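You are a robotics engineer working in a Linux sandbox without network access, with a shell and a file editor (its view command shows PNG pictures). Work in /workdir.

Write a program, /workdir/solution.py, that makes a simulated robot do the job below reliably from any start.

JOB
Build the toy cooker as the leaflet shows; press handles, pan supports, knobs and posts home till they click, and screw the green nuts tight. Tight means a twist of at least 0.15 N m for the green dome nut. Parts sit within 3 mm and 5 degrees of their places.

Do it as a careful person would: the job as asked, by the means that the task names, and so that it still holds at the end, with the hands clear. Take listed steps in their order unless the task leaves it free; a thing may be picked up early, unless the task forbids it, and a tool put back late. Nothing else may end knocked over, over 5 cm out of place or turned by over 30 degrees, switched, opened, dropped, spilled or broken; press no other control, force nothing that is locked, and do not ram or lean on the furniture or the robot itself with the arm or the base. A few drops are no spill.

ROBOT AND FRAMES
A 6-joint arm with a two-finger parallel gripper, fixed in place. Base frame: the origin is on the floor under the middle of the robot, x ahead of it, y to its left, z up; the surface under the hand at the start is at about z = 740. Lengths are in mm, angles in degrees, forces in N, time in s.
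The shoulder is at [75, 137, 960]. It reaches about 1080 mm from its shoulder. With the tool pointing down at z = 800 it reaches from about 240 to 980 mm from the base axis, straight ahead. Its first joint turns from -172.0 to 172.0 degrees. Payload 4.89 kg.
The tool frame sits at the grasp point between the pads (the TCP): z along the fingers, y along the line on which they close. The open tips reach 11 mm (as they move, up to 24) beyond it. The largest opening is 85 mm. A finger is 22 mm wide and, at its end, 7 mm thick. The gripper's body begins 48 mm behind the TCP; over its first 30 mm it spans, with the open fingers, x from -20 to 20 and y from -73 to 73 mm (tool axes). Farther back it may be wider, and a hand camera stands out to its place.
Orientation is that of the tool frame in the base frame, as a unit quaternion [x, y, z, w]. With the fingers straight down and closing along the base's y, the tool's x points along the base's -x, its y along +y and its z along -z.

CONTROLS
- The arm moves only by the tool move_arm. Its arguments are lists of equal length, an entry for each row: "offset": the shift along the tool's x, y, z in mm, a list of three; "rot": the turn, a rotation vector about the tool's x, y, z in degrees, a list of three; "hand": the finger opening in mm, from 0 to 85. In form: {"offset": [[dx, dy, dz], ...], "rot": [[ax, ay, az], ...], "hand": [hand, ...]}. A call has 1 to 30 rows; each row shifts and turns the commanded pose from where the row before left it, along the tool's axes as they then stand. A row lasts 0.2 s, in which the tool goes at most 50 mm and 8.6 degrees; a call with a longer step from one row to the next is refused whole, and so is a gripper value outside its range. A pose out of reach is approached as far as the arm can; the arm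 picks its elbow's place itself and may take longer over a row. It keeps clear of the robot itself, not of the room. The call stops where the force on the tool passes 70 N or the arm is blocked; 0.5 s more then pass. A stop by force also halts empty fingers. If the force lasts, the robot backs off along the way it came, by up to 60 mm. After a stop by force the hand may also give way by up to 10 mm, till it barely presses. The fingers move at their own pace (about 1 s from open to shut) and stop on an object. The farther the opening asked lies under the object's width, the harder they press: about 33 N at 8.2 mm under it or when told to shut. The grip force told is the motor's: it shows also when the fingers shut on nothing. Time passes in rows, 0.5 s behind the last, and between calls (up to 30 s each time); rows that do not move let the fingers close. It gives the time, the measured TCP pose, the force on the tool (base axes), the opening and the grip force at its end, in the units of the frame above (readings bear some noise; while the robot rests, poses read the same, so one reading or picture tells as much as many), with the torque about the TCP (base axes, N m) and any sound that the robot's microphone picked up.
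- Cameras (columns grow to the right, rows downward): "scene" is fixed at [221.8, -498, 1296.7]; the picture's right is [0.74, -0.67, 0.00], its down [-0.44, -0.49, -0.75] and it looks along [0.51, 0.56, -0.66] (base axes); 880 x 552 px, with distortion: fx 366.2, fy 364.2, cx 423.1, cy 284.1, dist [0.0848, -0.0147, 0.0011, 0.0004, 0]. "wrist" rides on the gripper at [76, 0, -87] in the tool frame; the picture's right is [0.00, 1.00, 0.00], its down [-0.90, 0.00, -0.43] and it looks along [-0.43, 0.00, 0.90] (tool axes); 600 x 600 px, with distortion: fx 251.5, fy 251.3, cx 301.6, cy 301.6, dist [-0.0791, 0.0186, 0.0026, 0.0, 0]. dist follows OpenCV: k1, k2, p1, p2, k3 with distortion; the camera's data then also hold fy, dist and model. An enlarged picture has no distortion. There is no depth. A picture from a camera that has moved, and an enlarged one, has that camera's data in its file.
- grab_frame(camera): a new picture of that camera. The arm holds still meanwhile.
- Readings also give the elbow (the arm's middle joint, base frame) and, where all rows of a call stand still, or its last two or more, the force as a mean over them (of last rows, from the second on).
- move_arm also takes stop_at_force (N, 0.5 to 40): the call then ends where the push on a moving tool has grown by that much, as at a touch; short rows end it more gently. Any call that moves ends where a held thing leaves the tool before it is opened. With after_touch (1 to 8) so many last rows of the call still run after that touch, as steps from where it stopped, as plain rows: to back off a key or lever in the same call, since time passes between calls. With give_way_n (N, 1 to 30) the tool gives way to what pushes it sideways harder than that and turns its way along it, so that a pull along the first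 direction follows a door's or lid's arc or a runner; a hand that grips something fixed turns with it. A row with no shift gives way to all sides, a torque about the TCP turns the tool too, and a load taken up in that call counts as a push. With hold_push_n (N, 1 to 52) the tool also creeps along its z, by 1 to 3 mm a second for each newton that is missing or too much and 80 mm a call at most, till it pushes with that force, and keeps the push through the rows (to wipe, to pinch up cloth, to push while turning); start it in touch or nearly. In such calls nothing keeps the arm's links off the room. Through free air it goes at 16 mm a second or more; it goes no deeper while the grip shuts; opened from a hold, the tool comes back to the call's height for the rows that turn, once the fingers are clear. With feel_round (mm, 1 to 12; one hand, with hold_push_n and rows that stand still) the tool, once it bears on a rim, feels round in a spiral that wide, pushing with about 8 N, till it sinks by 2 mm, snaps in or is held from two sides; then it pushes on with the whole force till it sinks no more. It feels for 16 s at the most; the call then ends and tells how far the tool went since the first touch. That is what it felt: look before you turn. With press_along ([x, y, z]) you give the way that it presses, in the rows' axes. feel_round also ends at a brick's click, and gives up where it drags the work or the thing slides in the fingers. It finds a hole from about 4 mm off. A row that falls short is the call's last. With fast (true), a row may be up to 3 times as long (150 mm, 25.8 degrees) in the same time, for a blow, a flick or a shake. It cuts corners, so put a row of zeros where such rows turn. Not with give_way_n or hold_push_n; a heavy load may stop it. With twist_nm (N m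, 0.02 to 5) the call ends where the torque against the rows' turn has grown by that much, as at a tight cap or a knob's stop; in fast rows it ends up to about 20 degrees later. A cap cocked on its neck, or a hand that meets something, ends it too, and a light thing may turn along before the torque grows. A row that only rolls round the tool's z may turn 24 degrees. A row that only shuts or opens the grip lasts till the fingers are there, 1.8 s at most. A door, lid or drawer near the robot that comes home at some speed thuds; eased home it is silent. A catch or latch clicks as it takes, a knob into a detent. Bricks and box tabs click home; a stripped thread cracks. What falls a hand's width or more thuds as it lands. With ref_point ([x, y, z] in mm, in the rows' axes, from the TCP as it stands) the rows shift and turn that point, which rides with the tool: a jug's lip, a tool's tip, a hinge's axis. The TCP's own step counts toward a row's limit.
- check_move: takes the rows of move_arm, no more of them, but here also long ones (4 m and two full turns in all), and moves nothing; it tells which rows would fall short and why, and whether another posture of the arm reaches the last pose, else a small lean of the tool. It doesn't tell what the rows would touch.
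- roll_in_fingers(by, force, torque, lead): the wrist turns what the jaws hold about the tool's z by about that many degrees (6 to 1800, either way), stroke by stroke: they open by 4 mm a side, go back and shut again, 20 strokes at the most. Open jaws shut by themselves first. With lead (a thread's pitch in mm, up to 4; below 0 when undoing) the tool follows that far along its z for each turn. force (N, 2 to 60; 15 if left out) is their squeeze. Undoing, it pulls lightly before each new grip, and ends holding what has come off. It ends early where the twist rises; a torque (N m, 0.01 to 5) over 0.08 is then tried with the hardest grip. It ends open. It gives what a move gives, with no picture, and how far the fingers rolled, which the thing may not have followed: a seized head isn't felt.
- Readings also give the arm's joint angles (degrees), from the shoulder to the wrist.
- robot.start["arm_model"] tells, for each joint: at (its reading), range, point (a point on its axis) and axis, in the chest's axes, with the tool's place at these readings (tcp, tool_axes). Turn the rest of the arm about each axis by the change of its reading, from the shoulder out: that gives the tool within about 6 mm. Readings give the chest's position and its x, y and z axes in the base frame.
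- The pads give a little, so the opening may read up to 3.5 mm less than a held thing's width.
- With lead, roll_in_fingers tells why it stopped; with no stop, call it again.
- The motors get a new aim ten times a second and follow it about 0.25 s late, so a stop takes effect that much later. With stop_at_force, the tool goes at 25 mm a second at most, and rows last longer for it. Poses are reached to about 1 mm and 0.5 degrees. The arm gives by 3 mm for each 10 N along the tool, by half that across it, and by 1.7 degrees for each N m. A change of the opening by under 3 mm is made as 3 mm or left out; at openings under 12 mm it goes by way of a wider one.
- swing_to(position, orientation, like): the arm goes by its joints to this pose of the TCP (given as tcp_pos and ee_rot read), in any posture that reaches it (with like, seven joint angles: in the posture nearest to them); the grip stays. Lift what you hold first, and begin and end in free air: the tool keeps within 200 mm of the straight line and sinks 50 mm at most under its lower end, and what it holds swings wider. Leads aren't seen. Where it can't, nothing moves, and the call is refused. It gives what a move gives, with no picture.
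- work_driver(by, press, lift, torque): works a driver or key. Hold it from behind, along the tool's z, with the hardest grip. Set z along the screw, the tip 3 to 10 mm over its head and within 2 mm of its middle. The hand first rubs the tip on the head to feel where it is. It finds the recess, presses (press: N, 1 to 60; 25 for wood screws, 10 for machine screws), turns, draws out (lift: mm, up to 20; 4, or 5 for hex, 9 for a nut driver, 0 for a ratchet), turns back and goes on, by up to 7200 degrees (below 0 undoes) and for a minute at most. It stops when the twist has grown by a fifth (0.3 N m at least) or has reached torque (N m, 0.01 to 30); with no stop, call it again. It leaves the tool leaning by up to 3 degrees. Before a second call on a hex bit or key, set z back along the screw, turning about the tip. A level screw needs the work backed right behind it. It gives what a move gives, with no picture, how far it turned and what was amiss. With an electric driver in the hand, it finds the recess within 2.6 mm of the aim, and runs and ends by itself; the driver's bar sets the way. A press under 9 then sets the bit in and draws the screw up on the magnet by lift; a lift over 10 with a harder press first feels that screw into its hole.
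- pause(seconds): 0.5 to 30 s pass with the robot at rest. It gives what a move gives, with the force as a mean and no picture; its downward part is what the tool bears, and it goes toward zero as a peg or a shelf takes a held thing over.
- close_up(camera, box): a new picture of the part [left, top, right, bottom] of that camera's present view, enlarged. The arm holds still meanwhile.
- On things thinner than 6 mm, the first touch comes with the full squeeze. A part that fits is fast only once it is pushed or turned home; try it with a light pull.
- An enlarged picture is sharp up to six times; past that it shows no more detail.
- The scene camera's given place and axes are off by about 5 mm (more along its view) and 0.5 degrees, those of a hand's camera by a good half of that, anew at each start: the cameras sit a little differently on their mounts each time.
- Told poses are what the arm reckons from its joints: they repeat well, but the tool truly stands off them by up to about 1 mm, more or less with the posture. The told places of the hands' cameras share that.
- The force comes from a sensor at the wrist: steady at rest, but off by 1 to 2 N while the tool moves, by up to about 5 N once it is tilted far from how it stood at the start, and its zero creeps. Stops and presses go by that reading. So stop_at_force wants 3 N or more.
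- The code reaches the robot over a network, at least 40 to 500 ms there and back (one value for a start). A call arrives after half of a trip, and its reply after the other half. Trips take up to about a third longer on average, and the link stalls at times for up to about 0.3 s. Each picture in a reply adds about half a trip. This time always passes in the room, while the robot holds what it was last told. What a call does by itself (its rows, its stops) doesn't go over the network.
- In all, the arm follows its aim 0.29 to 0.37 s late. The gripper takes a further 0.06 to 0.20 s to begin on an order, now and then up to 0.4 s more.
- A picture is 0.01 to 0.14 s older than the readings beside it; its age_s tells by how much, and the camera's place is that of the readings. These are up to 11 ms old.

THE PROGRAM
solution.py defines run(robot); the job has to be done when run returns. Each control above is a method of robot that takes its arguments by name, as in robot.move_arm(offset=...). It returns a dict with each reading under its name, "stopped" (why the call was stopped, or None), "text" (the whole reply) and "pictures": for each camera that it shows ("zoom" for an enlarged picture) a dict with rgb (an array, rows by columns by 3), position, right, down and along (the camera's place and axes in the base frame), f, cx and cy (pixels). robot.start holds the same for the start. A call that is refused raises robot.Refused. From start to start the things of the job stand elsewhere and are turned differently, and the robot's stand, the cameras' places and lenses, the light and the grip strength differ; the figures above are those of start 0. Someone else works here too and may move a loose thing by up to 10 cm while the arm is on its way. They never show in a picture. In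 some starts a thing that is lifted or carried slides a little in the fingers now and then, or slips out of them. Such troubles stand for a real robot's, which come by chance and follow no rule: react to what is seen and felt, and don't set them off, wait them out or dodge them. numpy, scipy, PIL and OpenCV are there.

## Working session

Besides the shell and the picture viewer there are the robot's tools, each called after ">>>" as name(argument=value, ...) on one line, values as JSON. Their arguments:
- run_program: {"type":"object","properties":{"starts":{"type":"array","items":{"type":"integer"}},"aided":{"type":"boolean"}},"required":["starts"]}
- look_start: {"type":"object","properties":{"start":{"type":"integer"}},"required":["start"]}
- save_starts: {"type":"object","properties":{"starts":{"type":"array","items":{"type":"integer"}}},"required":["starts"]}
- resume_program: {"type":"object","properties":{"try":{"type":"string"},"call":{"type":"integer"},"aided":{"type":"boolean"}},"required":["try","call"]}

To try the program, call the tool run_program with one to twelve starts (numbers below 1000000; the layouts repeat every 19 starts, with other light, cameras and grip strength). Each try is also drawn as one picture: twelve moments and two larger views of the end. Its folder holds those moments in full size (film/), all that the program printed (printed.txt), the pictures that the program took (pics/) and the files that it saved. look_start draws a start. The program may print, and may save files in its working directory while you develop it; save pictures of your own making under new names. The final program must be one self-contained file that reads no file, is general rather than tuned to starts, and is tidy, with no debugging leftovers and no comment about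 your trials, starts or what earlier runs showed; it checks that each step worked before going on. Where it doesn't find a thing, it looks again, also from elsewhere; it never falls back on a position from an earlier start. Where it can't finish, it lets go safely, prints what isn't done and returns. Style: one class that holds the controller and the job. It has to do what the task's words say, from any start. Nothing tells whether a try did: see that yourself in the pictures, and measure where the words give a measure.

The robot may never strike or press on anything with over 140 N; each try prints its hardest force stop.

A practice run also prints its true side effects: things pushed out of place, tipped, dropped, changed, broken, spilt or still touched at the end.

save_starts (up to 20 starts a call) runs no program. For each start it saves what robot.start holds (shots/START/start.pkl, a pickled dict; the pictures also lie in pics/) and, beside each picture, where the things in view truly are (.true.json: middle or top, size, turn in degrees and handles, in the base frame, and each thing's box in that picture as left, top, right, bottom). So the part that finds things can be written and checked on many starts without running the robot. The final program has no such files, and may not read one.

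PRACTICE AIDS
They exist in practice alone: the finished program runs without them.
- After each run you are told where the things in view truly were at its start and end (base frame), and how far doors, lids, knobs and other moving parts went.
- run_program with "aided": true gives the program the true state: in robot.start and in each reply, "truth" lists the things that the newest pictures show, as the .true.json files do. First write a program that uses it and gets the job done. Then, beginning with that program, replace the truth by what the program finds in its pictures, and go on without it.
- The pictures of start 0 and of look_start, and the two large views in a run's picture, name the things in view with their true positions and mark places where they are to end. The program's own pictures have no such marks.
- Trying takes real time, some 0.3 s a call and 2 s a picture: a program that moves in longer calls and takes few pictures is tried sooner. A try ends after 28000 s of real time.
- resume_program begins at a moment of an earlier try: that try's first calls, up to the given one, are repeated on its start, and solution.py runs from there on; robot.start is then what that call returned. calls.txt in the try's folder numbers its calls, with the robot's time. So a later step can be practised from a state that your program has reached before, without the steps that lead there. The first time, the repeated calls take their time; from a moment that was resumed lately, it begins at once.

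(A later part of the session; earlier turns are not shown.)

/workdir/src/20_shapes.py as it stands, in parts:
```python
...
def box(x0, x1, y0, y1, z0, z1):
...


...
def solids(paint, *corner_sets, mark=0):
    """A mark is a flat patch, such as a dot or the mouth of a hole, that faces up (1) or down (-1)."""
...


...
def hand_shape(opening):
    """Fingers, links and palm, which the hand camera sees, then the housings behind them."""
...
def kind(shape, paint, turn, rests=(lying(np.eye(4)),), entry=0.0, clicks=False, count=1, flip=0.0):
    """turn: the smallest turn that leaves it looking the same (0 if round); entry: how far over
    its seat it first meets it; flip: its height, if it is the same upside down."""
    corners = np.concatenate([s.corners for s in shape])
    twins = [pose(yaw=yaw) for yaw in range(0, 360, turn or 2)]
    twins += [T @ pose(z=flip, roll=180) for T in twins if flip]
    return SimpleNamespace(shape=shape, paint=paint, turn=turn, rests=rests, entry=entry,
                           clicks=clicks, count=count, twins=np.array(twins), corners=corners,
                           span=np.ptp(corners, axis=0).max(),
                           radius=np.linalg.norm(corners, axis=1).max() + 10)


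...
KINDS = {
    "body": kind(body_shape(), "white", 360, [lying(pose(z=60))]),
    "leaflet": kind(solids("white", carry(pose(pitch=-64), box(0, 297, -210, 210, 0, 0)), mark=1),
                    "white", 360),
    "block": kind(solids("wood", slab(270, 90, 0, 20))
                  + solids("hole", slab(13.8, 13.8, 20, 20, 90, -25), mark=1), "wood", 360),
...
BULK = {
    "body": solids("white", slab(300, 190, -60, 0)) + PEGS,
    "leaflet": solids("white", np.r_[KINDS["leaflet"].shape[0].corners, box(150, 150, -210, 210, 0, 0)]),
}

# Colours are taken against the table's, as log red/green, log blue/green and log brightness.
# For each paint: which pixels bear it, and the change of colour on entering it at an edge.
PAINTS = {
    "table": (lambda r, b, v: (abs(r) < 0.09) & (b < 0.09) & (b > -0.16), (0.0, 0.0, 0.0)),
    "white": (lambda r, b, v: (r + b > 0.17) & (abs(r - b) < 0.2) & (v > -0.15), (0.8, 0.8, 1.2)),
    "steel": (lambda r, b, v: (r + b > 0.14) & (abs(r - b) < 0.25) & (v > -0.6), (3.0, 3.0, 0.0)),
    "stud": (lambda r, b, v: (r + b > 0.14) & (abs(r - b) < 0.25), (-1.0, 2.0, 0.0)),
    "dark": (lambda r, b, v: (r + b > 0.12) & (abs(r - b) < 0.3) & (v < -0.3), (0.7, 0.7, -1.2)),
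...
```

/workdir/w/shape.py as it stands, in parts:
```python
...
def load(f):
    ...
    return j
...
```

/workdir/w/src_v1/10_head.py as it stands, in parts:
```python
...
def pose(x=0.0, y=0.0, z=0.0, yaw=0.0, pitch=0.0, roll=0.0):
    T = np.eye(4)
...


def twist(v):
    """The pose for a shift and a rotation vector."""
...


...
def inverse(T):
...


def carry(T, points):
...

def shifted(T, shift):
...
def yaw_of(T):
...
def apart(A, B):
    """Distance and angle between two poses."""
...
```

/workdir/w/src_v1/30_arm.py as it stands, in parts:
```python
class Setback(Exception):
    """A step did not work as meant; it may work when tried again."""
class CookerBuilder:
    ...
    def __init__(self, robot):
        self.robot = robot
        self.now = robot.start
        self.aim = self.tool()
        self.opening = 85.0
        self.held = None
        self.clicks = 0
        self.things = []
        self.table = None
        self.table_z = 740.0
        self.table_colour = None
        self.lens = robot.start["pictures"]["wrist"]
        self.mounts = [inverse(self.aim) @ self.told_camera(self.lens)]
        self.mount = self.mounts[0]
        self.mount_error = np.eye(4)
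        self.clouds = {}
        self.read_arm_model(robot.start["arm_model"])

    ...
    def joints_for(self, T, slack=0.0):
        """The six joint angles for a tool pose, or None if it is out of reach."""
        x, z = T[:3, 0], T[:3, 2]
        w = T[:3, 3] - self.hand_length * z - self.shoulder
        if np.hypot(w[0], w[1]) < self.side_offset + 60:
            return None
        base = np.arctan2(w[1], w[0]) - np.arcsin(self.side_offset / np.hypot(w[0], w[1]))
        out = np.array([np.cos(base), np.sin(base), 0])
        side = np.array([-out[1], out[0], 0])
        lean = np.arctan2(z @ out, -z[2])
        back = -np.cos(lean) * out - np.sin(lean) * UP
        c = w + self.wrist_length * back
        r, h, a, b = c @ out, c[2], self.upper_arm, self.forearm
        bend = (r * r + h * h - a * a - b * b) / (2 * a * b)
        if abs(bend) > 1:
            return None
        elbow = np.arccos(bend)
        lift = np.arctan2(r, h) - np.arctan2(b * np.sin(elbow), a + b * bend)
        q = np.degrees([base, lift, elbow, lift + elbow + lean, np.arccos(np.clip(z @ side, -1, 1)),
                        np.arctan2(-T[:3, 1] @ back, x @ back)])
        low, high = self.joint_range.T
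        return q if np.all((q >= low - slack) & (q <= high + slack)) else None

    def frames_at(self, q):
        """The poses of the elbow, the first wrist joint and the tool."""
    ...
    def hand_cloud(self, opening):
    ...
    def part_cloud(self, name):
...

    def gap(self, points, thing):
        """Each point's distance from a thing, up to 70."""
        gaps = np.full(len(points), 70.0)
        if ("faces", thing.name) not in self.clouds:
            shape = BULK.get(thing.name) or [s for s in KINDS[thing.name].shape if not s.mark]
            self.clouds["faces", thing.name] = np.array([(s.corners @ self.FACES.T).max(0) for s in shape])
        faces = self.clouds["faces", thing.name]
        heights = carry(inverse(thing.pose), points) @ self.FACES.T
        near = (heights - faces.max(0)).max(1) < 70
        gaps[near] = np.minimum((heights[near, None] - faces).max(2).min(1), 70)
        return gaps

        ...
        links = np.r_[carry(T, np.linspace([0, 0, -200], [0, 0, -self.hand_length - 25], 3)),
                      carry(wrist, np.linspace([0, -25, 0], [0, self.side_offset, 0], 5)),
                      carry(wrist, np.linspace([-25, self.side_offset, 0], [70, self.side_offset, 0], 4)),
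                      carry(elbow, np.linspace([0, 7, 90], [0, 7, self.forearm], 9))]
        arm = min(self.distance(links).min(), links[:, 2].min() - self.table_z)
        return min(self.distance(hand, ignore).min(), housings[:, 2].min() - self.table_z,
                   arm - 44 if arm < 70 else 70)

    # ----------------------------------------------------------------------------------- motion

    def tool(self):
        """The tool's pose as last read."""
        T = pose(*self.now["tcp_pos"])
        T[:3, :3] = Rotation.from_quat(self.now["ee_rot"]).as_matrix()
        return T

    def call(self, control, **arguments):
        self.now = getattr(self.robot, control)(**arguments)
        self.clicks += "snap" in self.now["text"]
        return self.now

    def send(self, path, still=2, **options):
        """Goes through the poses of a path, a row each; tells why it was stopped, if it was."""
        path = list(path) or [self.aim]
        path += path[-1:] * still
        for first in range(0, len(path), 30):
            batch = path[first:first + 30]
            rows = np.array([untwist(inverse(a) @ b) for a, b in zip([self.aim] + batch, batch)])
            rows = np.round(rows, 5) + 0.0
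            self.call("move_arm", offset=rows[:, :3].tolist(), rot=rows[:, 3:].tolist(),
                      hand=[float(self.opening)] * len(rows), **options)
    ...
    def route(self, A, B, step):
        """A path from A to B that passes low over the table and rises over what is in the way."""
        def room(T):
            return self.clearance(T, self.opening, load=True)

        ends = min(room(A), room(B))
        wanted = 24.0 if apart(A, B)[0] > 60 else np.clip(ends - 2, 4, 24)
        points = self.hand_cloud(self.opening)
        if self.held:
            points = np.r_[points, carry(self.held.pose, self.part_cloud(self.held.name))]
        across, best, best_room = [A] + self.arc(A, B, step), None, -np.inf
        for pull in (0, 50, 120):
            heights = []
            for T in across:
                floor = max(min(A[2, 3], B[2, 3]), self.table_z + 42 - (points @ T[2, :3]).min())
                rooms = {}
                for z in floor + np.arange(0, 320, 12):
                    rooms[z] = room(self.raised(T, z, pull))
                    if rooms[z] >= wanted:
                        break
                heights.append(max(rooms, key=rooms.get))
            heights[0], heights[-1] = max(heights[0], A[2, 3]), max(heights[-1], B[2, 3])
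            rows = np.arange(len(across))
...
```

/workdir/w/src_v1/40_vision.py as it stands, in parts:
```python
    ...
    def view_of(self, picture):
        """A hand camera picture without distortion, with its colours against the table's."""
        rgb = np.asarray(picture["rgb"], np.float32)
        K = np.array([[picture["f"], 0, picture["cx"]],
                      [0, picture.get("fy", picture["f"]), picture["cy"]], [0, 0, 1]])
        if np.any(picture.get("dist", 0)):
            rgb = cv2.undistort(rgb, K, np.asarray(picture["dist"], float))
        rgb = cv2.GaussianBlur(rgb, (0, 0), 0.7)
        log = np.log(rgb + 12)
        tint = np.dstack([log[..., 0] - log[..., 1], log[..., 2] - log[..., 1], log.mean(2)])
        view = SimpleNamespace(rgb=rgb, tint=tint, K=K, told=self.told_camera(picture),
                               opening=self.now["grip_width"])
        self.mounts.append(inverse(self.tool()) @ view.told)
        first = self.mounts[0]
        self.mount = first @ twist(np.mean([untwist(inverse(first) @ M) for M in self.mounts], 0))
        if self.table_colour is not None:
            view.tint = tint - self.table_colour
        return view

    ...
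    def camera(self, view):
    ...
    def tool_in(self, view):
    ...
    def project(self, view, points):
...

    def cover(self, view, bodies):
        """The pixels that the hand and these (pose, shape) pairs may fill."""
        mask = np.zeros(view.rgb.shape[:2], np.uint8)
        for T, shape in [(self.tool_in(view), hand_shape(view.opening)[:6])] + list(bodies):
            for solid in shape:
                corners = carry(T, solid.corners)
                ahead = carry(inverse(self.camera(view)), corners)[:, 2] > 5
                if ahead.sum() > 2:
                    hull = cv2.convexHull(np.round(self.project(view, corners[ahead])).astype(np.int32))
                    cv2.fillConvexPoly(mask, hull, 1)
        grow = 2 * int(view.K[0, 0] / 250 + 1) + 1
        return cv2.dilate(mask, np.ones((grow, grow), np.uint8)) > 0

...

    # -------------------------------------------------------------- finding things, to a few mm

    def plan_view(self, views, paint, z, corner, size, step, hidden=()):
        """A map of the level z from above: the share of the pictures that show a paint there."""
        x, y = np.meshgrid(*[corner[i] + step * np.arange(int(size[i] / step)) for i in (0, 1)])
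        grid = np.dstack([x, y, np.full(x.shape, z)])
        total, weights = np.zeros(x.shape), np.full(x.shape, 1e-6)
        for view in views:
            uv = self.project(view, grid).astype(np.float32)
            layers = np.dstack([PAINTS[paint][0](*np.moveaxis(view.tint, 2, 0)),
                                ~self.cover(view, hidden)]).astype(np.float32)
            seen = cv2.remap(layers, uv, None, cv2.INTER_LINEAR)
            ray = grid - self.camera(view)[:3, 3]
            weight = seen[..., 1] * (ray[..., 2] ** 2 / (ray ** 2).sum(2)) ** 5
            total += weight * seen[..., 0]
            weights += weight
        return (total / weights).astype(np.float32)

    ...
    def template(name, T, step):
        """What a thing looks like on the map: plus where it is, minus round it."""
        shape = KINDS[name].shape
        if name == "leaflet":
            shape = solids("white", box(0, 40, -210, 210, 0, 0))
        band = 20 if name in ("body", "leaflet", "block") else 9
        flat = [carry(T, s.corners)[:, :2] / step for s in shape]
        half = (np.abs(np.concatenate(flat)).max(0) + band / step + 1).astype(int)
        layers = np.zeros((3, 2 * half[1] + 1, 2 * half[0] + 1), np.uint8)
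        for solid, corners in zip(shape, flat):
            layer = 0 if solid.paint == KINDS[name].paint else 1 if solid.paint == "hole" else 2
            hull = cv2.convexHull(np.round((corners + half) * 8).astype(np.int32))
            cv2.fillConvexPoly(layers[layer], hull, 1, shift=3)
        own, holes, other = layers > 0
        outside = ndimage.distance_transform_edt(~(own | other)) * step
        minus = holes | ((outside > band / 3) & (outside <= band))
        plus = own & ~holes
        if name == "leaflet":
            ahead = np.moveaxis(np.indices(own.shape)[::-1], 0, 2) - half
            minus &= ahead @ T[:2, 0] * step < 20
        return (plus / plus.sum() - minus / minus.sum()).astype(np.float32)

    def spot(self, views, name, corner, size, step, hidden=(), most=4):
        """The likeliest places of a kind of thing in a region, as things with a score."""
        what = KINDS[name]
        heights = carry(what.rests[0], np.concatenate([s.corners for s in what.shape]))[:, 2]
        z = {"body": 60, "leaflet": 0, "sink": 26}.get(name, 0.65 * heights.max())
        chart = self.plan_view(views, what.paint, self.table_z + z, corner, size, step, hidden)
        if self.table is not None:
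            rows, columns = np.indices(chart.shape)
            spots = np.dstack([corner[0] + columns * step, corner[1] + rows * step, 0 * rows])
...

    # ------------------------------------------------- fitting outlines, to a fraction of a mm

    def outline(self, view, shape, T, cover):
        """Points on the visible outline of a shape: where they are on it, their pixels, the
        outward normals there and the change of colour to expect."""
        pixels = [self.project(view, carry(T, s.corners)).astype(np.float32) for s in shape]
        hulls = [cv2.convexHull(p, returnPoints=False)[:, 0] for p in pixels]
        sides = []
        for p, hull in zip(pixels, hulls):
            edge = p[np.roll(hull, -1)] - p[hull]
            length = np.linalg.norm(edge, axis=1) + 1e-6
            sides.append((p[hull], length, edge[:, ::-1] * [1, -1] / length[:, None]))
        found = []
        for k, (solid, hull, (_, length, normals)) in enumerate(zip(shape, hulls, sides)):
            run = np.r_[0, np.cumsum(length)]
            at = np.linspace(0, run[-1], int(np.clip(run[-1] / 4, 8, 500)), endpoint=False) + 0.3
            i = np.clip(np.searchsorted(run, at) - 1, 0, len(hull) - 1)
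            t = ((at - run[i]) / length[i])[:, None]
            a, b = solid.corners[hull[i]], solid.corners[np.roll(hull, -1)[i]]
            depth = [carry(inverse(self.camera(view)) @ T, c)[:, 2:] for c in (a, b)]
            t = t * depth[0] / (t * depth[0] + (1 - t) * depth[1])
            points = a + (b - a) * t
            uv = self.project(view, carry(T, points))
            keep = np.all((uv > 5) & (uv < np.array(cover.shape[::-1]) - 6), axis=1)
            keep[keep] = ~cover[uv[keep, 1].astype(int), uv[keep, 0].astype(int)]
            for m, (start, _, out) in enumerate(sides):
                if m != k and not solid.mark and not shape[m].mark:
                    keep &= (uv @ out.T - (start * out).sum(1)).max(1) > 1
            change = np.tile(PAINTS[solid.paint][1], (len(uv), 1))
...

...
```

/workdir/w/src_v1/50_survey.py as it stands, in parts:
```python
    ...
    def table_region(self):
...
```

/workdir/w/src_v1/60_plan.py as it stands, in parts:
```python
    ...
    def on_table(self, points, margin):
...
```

View /workdir/w/a.png

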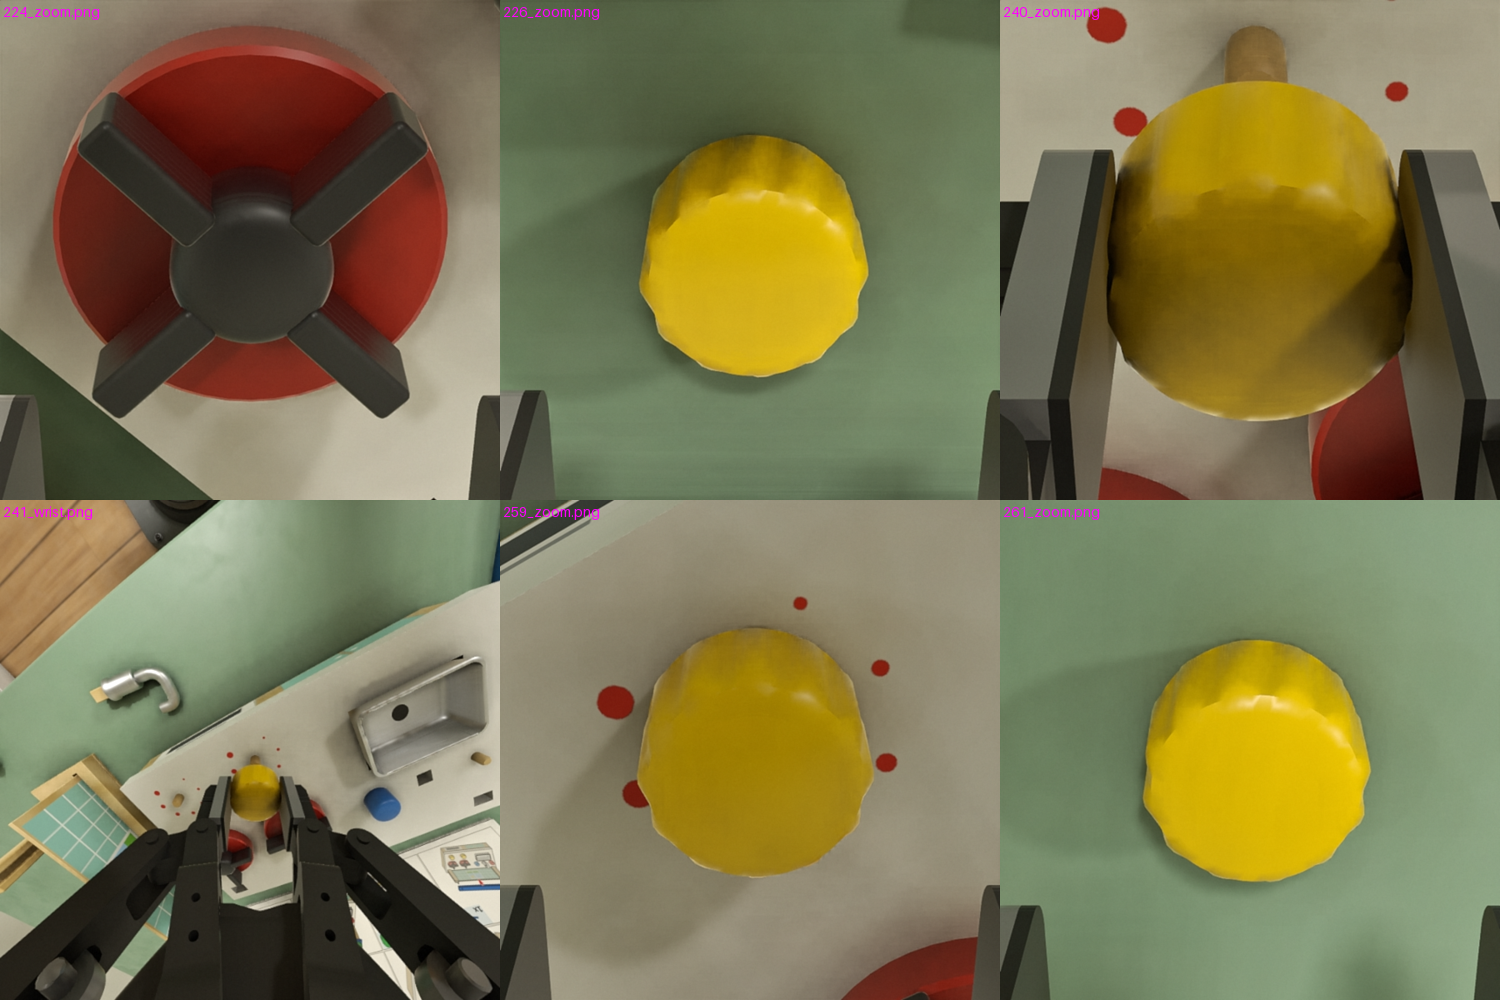

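```bash
cd /workdir && python3 - <<'E'
p='src/30_arm.py'; s=open(p).read()
s=s.replace('''        self.clicks = 0
        self.things = []
''','''        self.clicks = 0
        self.things = []
        self.lost = None
        self.unsure = False
''')
s=s.replace('''        if abs(bend) > 1:
            return None
        elbow = np.arccos(bend)
''','''        if abs(bend) > 1 + slack / 100:
            return None
        bend = np.clip(bend, -1, 1)
        elbow = np.arccos(bend)
''')
a=s.index('    def gap(self'); b=s.index('    # ----------------------------------------------------------------------------------- motion')
s=s[:a]+'''    def others(self, *but):
        return [thing for thing in self.things if not any(thing is other for other in but)]

    def faces(self, name):
        """For each solid of a thing, how far it reaches in each of the directions FACES."""
        if ("faces", name) not in self.clouds:
            self.clouds["faces", name] = np.array([(s.corners @ self.FACES.T).max(0) for s in bulk(name)])
        return self.clouds["faces", name]

    def gap(self, points, thing, close=False):
        """Each point's distance from a thing, up to 70. In close work, room over its top counts
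        for more, since heights are known best."""
        gaps, faces = np.full(len(points), 70.0), self.faces(thing.name)
        heights = carry(inverse(thing.pose), points) @ self.FACES.T
        near = (heights - faces.max(0)).max(1) < 70
        beyond = heights[near, None] - faces
        if close:
            beyond[..., 12] = self.headroom(beyond[..., 12])
        gaps[near] = np.minimum(beyond.max(2).min(1), 70)
        return gaps

    @staticmethod
    def headroom(height):
        return np.where(height > 0, 12 * height, height)

    def distance(self, points, ignore=(), close=False):
        """Each point's distance from the nearest thing or wall, up to 70."""
        nearest = np.full(len(points), 70.0)
        if self.table is not None:
            local = carry(inverse(self.table.pose), points)
            nearest = np.minimum(nearest, self.table.half[0] - local[:, 0])
            nearest = np.minimum(nearest, self.table.half[1] + 70 - abs(local[:, 1]))
        low, high = points.min(0), points.max(0)
        for thing in self.others(*ignore):
            away = np.linalg.norm(thing.pose[:3, 3] - np.clip(thing.pose[:3, 3], low, high))
            if away < KINDS[thing.name].radius + 70:
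                nearest = np.minimum(nearest, self.gap(points, thing, close))
        return nearest

    def clearance(self, T, opening, ignore=(), load=False, close=False):
        """The room round the arm and hand (and its load) at a pose; -inf if out of reach."""
        q = self.joints_for(T)
        if q is None:
            return -np.inf
        hand = carry(T, self.hand_cloud(opening))
        behind = (hand - T[:3, 3]) @ T[:3, 2] < -30
        tips, housings = hand[~behind], hand[behind]
        if load and self.held:
            tips = np.r_[tips, carry(T @ self.held.pose, self.part_cloud(self.held.name))]
        elbow, wrist, _ = self.frames_at(q)
        links = np.r_[carry(T, np.linspace([0, 0, -200], [0, 0, -self.hand_length - 25], 3)),
                      carry(wrist, np.linspace([0, -25, 0], [0, self.side_offset, 0], 5)),
                      carry(wrist, np.linspace([-25, self.side_offset, 0], [70, self.side_offset, 0], 4)),
                      carry(elbow, np.linspace([0, 7, 90], [0, 7, self.forearm], 9))]
        arm = min(self.distance(links).min(), links[:, 2].min() - self.table_z)
        return min(self.distance(tips, ignore, close).min(), self.distance(housings, ignore).min(),
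                   self.headroom(tips[:, 2].min() - self.table_z), housings[:, 2].min() - self.table_z,
                   arm - 44 if arm < 70 else 70)

'''+s[b:]
s=s.replace('''    def call(self, control, **arguments):
        self.now = getattr(self.robot, control)(**arguments)
        self.clicks += "snap" in self.now["text"]
        return self.now
''','''    def call(self, control, **arguments):
        """Uses a control, listens for clicks and notes when the load is lost."""
        self.now = getattr(self.robot, control)(**arguments)
        self.clicks += "snap" in self.now["text"]
        held = self.held
        if held and ("left the tool" in self.now["text"] or not self.grips(held.hold)):
            self.held, self.aim = None, self.tool()
            self.lost = self.thing(held.name, self.aim @ held.pose)
            raise Setback(f"the {held.name} slipped out of the fingers")
        return self.now

    def grips(self, hold):
        return self.now["grip_width"] > max(hold.width - 7.5, 1.5)
''')
s=s.replace('''        """A path from A to B that passes low over the table and rises over what is in the way."""
''','''        """A path from A to B over what is in the way. A load is carried low, so that it would not
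        fall far; the empty hand goes high."""
''')
s=s.replace('''        wanted = 24.0 if apart(A, B)[0] > 60 else np.clip(ends - 2, 4, 24)
''','''        far = np.linalg.norm((A - B)[:2, 3]) > 70
        wanted = 24.0 if far else np.clip(ends - 2, 4, 24)
        lowest = self.table_z + (190 if far and not self.held else 42)
''')
s=s.replace("self.table_z + 42 - (points @ T[2, :3]).min())","lowest - (points @ T[2, :3]).min())")
open(p,'w').write(s)

p='src/20_shapes.py'; s=open(p).read()
s=s.replace('''# Colours are taken against''','''
def bulk(name):
    return BULK.get(name) or [s for s in KINDS[name].shape if not s.mark]


# Colours are taken against''')
s+='''CHANGES = np.array([change for _, change in PAINTS.values()])
'''
open(p,'w').write(s)

p='src/40_vision.py'; s=open(p).read()
s=s.replace('''opening=self.now["grip_width"])''','''opening=self.now["grip_width"], load=self.held)''')
a=s.index('    def cover(self'); b=s.index('    # -------------------------------------------------------------- finding')
s=s[:a]+'''    def silhouette(self, view, T, shape, shrink=1):
        """The pixels that a shape fills, in a picture made smaller by a factor."""
        mask = np.zeros(np.array(view.rgb.shape[:2]) // shrink, np.uint8)
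        to_camera = inverse(self.camera(view)) @ T
        for solid in shape:
            local = carry(to_camera, solid.corners)
            local = local[local[:, 2] > 5]
            if len(local) > 2:
                uv = (local @ view.K.T)[:, :2] / local[:, 2:] / shrink
                cv2.fillConvexPoly(mask, cv2.convexHull(np.round(uv * 4).astype(np.int32)), 1, shift=2)
        return mask

    def cover(self, view, bodies=(), load=True):
        """The pixels that the hand, its load and these (pose, shape) pairs may fill."""
        tool = self.tool_in(view)
        bodies = [(tool, hand_shape(view.opening)[:6]), *bodies]
        if load and view.load:
            bodies.append((tool @ view.load.pose, KINDS[view.load.name].shape))
        mask = np.max([self.silhouette(view, T, shape) for T, shape in bodies], axis=0)
        grow = 2 * int(view.K[0, 0] / 250 + 1) + 1
        return cv2.dilate(mask, np.ones((grow, grow), np.uint8)) > 0

    def maskers(self, paint, z, ignore=()):
        """The known solids that may hide something at the level z, or be taken for its paint."""
        alike = ("white", "steel") if paint in ("white", "steel") else (paint,)
        return [(t.pose, [s for s in bulk(t.name) if s.paint in alike or t.name == "panel"
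                          or carry(t.pose, s.corners)[:, 2].max() > z]) for t in self.others(*ignore)]

    def hidden(self, eye, points, ignore=()):
        """Which of the points the known things hide from an eye."""
        ray = eye - points
        starts = points + 2.5 * ray / np.linalg.norm(ray, axis=1, keepdims=True)
        hidden = np.zeros(len(points), bool)
        for thing in self.others(*ignore):
            heights = carry(inverse(thing.pose), np.r_[[eye], starts]) @ self.FACES.T
            faces = self.faces(thing.name) + 1
            faces = faces[~(heights.min(0) > faces).any(1)]
            rise = (heights[0] - heights[1:])[:, None] + 1e-9
            t = (faces - heights[1:, None]) / rise
            enter = np.where(rise < 0, t, 0).max(2, initial=0)
            hidden |= (enter < np.where(rise > 0, t, 1).min(2, initial=1)).any(1)
        return hidden

    @staticmethod
    def painted(view, paint):
        return PAINTS[paint][0](*np.moveaxis(view.tint, 2, 0))

'''+s[b:]
s=s.replace('''            layers = np.dstack([PAINTS[paint][0](*np.moveaxis(view.tint, 2, 0)),
                                ~self.cover(view, hidden)]).astype(np.float32)
''','''            layers = np.dstack([self.painted(view, paint), ~self.cover(view, hidden)]).astype(np.float32)
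''')
s=s.replace('''        shape = KINDS[name].shape
        if name == "leaflet":
            shape = solids("white", box(0, 40, -210, 210, 0, 0))
''','''        shape = [s for s in KINDS[name].shape if not s.mark or s.mark * T[2, 2] > 0.5]
        if name == "leaflet":
            shape = solids("white", box(0, 40, -210, 210, 0, 0))
''')
a=s.index('    def spot(self'); b=s.index('    # ------------------------------------------------- fitting')
s=s[:a]+'''    def spot(self, views, name, rests, most, level=0.0, region=None, ignore=()):
        """The likeliest places of a kind of thing that lies in one of these ways, so high over the
        table: (score, pose) pairs."""
        what = KINDS[name]
        corner, size = region or self.table_region()
        step = 4.0 if what.span > 200 else 2.0
        top = carry(rests[0].pose, what.corners)[:, 2].max()
        z = self.table_z + level + {"body": 60, "leaflet": 0, "sink": 26}.get(name, 0.65 * top)
        chart = self.plan_view(views, what.paint, z, corner, size, step,
                               self.maskers(what.paint, self.table_z + level + 4, ignore))
        rows, columns = np.indices(chart.shape)
        spots = np.dstack([corner[0] + columns * step, corner[1] + rows * step, 0 * rows])
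        chart *= self.on_table(spots, -40 if name in ("body", "leaflet") else 8)
        options = []
        for rest in rests:
            turn = what.turn if abs(rest.pose[2, 2]) > 0.9 else 360
            yaws = np.arange(0, turn or 1, 3 if what.span > 200 else 7.5)
            if name == "leaflet":
                yaws = yaw_of(self.table.pose) + np.arange(-30, 31, 2)
            options += [pose(yaw=yaw) @ rest.pose for yaw in yaws]
        best, choice = np.full(chart.shape, -1, np.float32), np.zeros(chart.shape, int)
        for i, T in enumerate(options):
            score = cv2.filter2D(chart, -1, self.template(name, T, step), borderType=cv2.BORDER_CONSTANT)
            choice[score > best] = i
            best = np.maximum(best, score)
        best = cv2.GaussianBlur(best, (0, 0), 1.0)
        found = []
        while len(found) < most and best.max() > 0.15:
            row, column = np.unravel_index(best.argmax(), best.shape)
            place = pose(*spots[row, column, :2], self.table_z + level)
            found.append((float(best[row, column]), place @ options[choice[row, column]]))
            cv2.circle(best, (int(column), int(row)), int(max(0.6 * what.span, 25) / step), -1, -1)
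        return found

'''+s[b:]
a=s.index('    def outline(self')
s=s[:a]+'''    def outline(self, view, shape, T, cover, ignore):
        """Points on the visible outline of a shape: where they are on it, their pixels, the
        outward normals there and the numbers of their paints."""
        eye, to_camera = self.camera(view)[:3, 3], inverse(self.camera(view)) @ T
        height = carry(inverse(T), eye)[2]
        shape = [s for s in shape if s.mark * (height - s.corners[:, 2].mean()) >= 0]
        pixels = [self.project(view, carry(T, s.corners)).astype(np.float32) for s in shape]
        hulls = [cv2.convexHull(p, returnPoints=False)[:, 0] for p in pixels]
        sides = []
        for p, hull in zip(pixels, hulls):
            edge = p[np.roll(hull, -1)] - p[hull]
            length = np.linalg.norm(edge, axis=1) + 1e-6
            sides.append((p[hull], length, edge[:, ::-1] * [1, -1] / length[:, None]))
        found = [np.zeros((0, 8))]
        for k, (solid, hull, (_, length, normals)) in enumerate(zip(shape, hulls, sides)):
            run = np.r_[0, np.cumsum(length)]
            at = np.linspace(0, run[-1], int(np.clip(run[-1] / 4, 8, 500)), endpoint=False) + 0.3
            i = np.clip(np.searchsorted(run, at) - 1, 0, len(hull) - 1)
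            t = np.clip((at - run[i]) / length[i], 0, 1)[:, None]
            a, b = solid.corners[hull[i]], solid.corners[np.roll(hull, -1)[i]]
            depth = [np.maximum(carry(to_camera, c)[:, 2:], 5) for c in (a, b)]
            points = a + (b - a) * t * depth[0] / (t * depth[0] + (1 - t) * depth[1])
            uv = self.project(view, carry(T, points))
            keep = np.all((uv > 5) & (uv < np.array(cover.shape[::-1]) - 6), axis=1)
            keep[keep] = ~cover[uv[keep, 1].astype(int), uv[keep, 0].astype(int)]
            for m, (start, _, out) in enumerate(sides):
                if m != k and not solid.mark and not shape[m].mark:
                    beyond = (uv @ out.T - (start * out).sum(1)).max(1)
                    keep &= beyond > (0.5 if m < k else -0.5)
            paint = np.full(len(uv), list(PAINTS).index(solid.paint))
            found.append(np.c_[points, uv, normals[i], paint][keep])
        found = np.concatenate(found)
        found = found[~self.hidden(eye, carry(T, found[:, :3]), ignore)]
        return found[:, :3], found[:, 3:5], found[:, 5:7], found[:, 7].astype(int)

    @staticmethod
    def edges(view, uv, normals, paints, reach):
        """How far along each normal the nearest fitting edge lies, and whether there is one.
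        Where a thing is seen against its own colour, any sharp edge fits."""
        s, row = np.arange(-reach - 3, reach + 3.01, 0.5), np.arange(len(uv))
        xy = (uv[:, None] + normals[:, None] * s[None, :, None]).astype(np.float32)
        rgb, tint = (cv2.remap(image, xy, None, cv2.INTER_LINEAR, borderMode=cv2.BORDER_REPLICATE)
                     for image in (view.rgb, view.tint))
        slope = np.linalg.norm(ndimage.gaussian_filter1d(rgb, 1.5, axis=1, order=1), axis=2)
        colour = (tint * CHANGES[paints, None]).sum(2)
        drop = -9 * ndimage.gaussian_filter1d(colour, 3, axis=1, order=1)
        alike = np.array([bears(*tint[:, -1].T) for bears, _ in PAINTS.values()])[paints, row]
        drop = np.where(alike[:, None] & (slope > 1.2), np.maximum(drop, 0.3), drop)
        strength = slope * np.clip(drop, 0, 0.6)
        peaks = (strength >= np.roll(strength, 1, 1)) & (strength >= np.roll(strength, -1, 1))
        k = np.argmax(strength * peaks * np.exp(-(s / reach) ** 2) * (abs(s) <= reach), axis=1)
        k = np.clip(k, 1, len(s) - 2)
        a, b, c = strength[row, k - 1], strength[row, k], strength[row, k + 1]
        offset = s[k] + np.clip(0.25 * (a - c) / np.minimum(a - 2 * b + c, -1e-6), -0.5, 0.5)
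        return offset, (abs(s[k]) <= reach) & (drop[row, k] > 0.15) & (slope[row, k] > 0.7)

    def fit(self, views, name, T, spread, reaches, ignore=(), axes=None):
        """Moves a thing till its outline lies on the pictures' edges. spread tells how far it may
        be off along and about the axes (0: not at all), reaches how far to look for edges. Gives
        the pose, the share of the outline that was found, and found less missed points as worth."""
        frame = shifted(np.eye(4), carry(T, KINDS[name].middle)) if axes is None else axes
        free = np.flatnonzero(spread)
        stiffness = np.r_[np.asarray(spread, float)[free], 0.15] ** -2
        local, v, found, total = inverse(frame) @ T, np.zeros(6), 0, 1
        covers = [self.cover(view, load=axes is None) for view in views]
        for reach in np.repeat(reaches, 2):
            T = frame @ twist(v) @ local
            nudged = [frame @ twist(v + 0.01 * np.eye(6)[i]) @ local for i in free]
            rows, total = [], 0
            for view, cover in zip(views, covers):
                points, uv, normals, paints = self.outline(view, KINDS[name].shape, T, cover, ignore)
                if len(points) == 0:
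                    continue
                total += len(points)
                scale = view.K[0, 0] / np.median(carry(inverse(self.camera(view)) @ T, points)[:, 2])
                pixels = np.clip(reach * scale, 2, 80)
                offset, good = self.edges(view, uv, normals, paints, pixels)
                slopes = [((self.project(view, carry(S, points)) - uv) * normals).sum(1) / 0.01
                          for S in nudged]
                rows.append(np.column_stack([offset, np.full(len(uv), pixels), *slopes,
                                             np.full(len(uv), scale)])[good])
            if sum(map(len, rows)) < 12:
                return SimpleNamespace(pose=T, share=0.0, worth=-total)
            data = np.concatenate(rows)
            offset, pixels, J = data[:, 0], data[:, 1], data[:, 2:]
            change = np.zeros(len(stiffness))
            for _ in range(6):
                weight = 0.05 / (1 + ((offset - J @ change) / np.maximum(pixels / 4, 0.7)) ** 2) ** 2
                change = np.linalg.solve((J.T * weight) @ J + np.diag(stiffness),
                                         (J.T * weight) @ offset - np.r_[v[free], 0] * stiffness)
            v[free] += change[:-1]
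            found = np.sum(abs(offset - J @ change) < np.maximum(0.55 * J[:, -1], 1.0))
        return SimpleNamespace(pose=frame @ twist(v) @ local, share=found / total, worth=2 * found - total)
'''
open(p,'w').write(s)
p='src/20_shapes.py'; s=open(p).read()
s=s.replace('''                           span=np.ptp''','''                           middle=(corners.min(0) + corners.max(0)) / 2, span=np.ptp''')
open(p,'w').write(s)
E
cat w/t_survey.py w/t_plan.py
```

```text
exec(open('w/h.py').read())
if __name__=='__main__':
  for s in map(int,sys.argv[2:]):
    d=f'runs/{sys.argv[1]}_start{s}'; b=make(s); t0=time.time()
    views=[asview(b,f) for f in sorted(glob.glob(d+'/pics/*wrist.png'))[1:]]; views,close=views[:6],views[6:]
    b.learn_table(views); print('==',s,b.table_colour,b.table.pose[:3,3],yaw_of(b.table.pose),b.table.half,time.time()-t0)
    if close: b.chart_things(views,FIXTURES); b.calibrate(close); b.things=[b.find('body')]
    b.chart_things(views,['body']*(not close)+['leaflet','block','rail','ring','sink','support','spout','knob','red handle','blue handle','nut']); print(time.time()-t0)
    for t in pickle.load(open(d+'/truth.pkl','rb')):
        n=NM.get(t['name'])
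        if not n: print(t); continue
        c=[x for x in b.things if x.name==n]
        def ctr(x):
            p=np.concatenate([q.corners for q in KINDS[n].shape]); return carry(x.pose,(p.min(0)+p.max(0))/2)
        x=min(c,key=lambda x:np.linalg.norm(ctr(x)[:2]-t['centre'][:2]),default=None)
        if x is None: print('MISSING',n); continue
        e=ctr(x)[:2]-t['centre'][:2]; tu=KINDS[n].turn; dy=(yaw_of(x.pose)-t['yaw']+tu/2)%tu-tu/2 if tu and n!='spout' else 0
        if np.abs(e).max()>2.5 or abs(dy)>2.5: print('  BAD',n,e,dy,t['centre'])
    Image.fromarray(np.vstack([np.hstack([draw(b,v) for v in (close or views)[i:i+3]]) for i in (0,3)])).save('w/a.png')
exec(open('w/h.py').read())
L=pickle.load(open('w/layouts.pkl','rb'))
for s in (map(int,sys.argv[1:]) if sys.argv[1:] else range(19)):
    b=make(s); b.__dict__.update(L[s]); out=[]; t0=time.time()
    for t in b.things:
        if t.name in('post','panel'): t.rest=np.eye(4)
    for name,seat in STEPS:
        t=[t for t in b.things if t.name==name and not t.built][0]
        try:
            for k in range(3):
                h,lay=b.plan(t,seat); r=b.room_to_take(t,h)
                if lay is None:
                    if h.cost or r<8 or k: out.append(f'{name}:l{h.lean} c{h.cost} r{r:.0f};')
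                    break
                out.append(f'{name}:STAGE l{h.lean} s{h.skew} r{r:.0f} to {lay[:2,3].astype(int).tolist()}'); t.pose=lay
        except Setback as e: out.append(f'{name}:NONE({max(b.room_to_take(t,h) for h in KINDS[name].holds):.0f})')
        t.pose=b.find('body').pose@seat; t.built=True; t.rest=np.eye(4)
    print(s,round(time.time()-t0),' '.join(out),flush=True)
```

```bash
cd /workdir && ls -la src w/src_v1 w && wc -l src/*.py
```

```text
src:
total 112
drwxr-xr-x 2 agent agent  4096 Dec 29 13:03 .
drwxr-xr-x 9 agent agent  4096 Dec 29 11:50 ..
-rw-r--r-- 1 agent agent  1553 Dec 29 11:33 10_head.py
-rw-r--r-- 1 agent agent 13041 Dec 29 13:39 20_shapes.py
-rw-r--r-- 1 agent agent 13909 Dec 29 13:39 30_arm.py
-rw-r--r-- 1 agent agent 16224 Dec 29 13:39 40_vision.py
-rw-r--r-- 1 agent agent  7879 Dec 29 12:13 50_survey.py
-rw-r--r-- 1 agent agent  6080 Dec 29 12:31 60_plan.py
-rw-r--r-- 1 agent agent  9319 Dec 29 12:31 70_hands.py
-rw-r--r-- 1 agent agent   473 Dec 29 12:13 80_job.py
-rw-r--r-- 1 agent agent   798 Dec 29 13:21 dev_nut.py
-rw-r--r-- 1 agent agent   258 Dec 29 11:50 dev_run1.py
-rw-r--r-- 1 agent agent  1457 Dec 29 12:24 dev_run2.py
-rw-r--r-- 1 agent agent  1361 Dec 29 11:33 dev_survey.py
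-rw-r--r-- 1 agent agent  1619 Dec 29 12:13 dev_tail.py

w:
total 32448
drwxr-xr-x 3 agent agent     4096 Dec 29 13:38 .
drwxr-xr-x 9 agent agent     4096 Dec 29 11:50 ..
-rw-r--r-- 1 agent agent    11847 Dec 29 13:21 _res.py
-rw-r--r-- 1 agent agent  1557549 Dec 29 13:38 a.png
-rw-r--r-- 1 agent agent  1577554 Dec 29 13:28 b.png
-rw-r--r-- 1 agent agent     1230 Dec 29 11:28 body1.py
-rw-r--r-- 1 agent agent     1644 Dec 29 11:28 body2.pkl
-rw-r--r-- 1 agent agent     1551 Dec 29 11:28 body2.py
-rw-r--r-- 1 agent agent     2748 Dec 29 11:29 body3.py
-rwxr-xr-x 1 agent agent      136 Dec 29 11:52 build.sh
-rw-r--r-- 1 agent agent  1215496 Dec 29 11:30 c.png
-rw-r--r-- 1 agent agent 16214229 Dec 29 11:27 cal1.pkl
-rw-r--r-- 1 agent agent     2060 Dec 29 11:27 cal1.py
-rw-r--r-- 1 agent agent     2090 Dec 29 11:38 col.py
-rw-r--r-- 1 agent agent     1437 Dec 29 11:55 h.py
-rw-r--r-- 1 agent agent     2121 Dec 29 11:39 hand.py
-rw-r--r-- 1 agent agent     1467 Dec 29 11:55 lay.py
-rw-r--r-- 1 agent agent    91923 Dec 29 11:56 layouts.pkl
-rw-r--r-- 1 agent agent  2651862 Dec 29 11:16 leaf0.png
-rw-r--r-- 1 agent agent  2614574 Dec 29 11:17 leaf1.png
-rw-r--r-- 1 agent agent      624 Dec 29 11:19 mont.py
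-rw-r--r-- 1 agent agent     3728 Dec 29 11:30 parts2.py
-rw-r--r-- 1 agent agent     1858 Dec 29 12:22 rec.py
-rw-r--r-- 1 agent agent      352 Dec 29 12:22 rep.py
-rw-r--r-- 1 agent agent      889 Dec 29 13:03 resume.py
-rw-r--r-- 1 agent agent  3815199 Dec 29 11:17 sc0.png
-rw-r--r-- 1 agent agent  3335296 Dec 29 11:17 sc1.png
-rw-r--r-- 1 agent agent     6057 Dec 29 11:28 shape.py
drwxr-xr-x 2 agent agent     4096 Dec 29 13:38 src_v1
-rw-r--r-- 1 agent agent      861 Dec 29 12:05 t_far.py
-rw-r--r-- 1 agent agent      789 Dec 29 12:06 t_far2.py
-rw-r--r-- 1 agent agent     1170 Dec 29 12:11 t_far3.py
-rw-r--r-- 1 agent agent      996 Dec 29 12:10 t_plan.py
-rw-r--r-- 1 agent agent     1503 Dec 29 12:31 t_route.py
-rw-r--r-- 1 agent agent      719 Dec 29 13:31 t_sp.py
-rw-r--r-- 1 agent agent     2544 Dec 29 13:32 t_sp2.py
-rw-r--r-- 1 agent agent     1249 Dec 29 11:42 t_spot.py
-rw-r--r-- 1 agent agent     1403 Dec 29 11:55 t_survey.py

w/src_v1:
total 108
drwxr-xr-x 2 agent agent  4096 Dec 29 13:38 .
drwxr-xr-x 3 agent agent  4096 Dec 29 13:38 ..
-rw-r--r-- 1 agent agent  1553 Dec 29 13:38 10_head.py
-rw-r--r-- 1 agent agent 11034 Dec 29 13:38 20_shapes.py
-rw-r--r-- 1 agent agent 12562 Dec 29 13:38 30_arm.py
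-rw-r--r-- 1 agent agent 13850 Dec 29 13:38 40_vision.py
-rw-r--r-- 1 agent agent  7879 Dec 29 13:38 50_survey.py
-rw-r--r-- 1 agent agent  6080 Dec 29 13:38 60_plan.py
-rw-r--r-- 1 agent agent  9319 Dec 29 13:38 70_hands.py
-rw-r--r-- 1 agent agent   473 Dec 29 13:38 80_job.py
-rw-r--r-- 1 agent agent   798 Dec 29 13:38 dev_nut.py
-rw-r--r-- 1 agent agent   258 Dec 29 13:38 dev_run1.py
-rw-r--r-- 1 agent agent  1457 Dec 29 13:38 dev_run2.py
-rw-r--r-- 1 agent agent  1361 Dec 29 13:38 dev_survey.py
-rw-r--r-- 1 agent agent  1619 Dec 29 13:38 dev_tail.py
   64 src/10_head.py
  237 src/20_shapes.py
  297 src/30_arm.py
  276 src/40_vision.py
  147 src/50_survey.py
  118 src/60_plan.py
  185 src/70_hands.py
   12 src/80_job.py
   16 src/dev_nut.py
    6 src/dev_run1.py
   30 src/dev_run2.py
   27 src/dev_survey.py
   33 src/dev_tail.py
 1448 total
```

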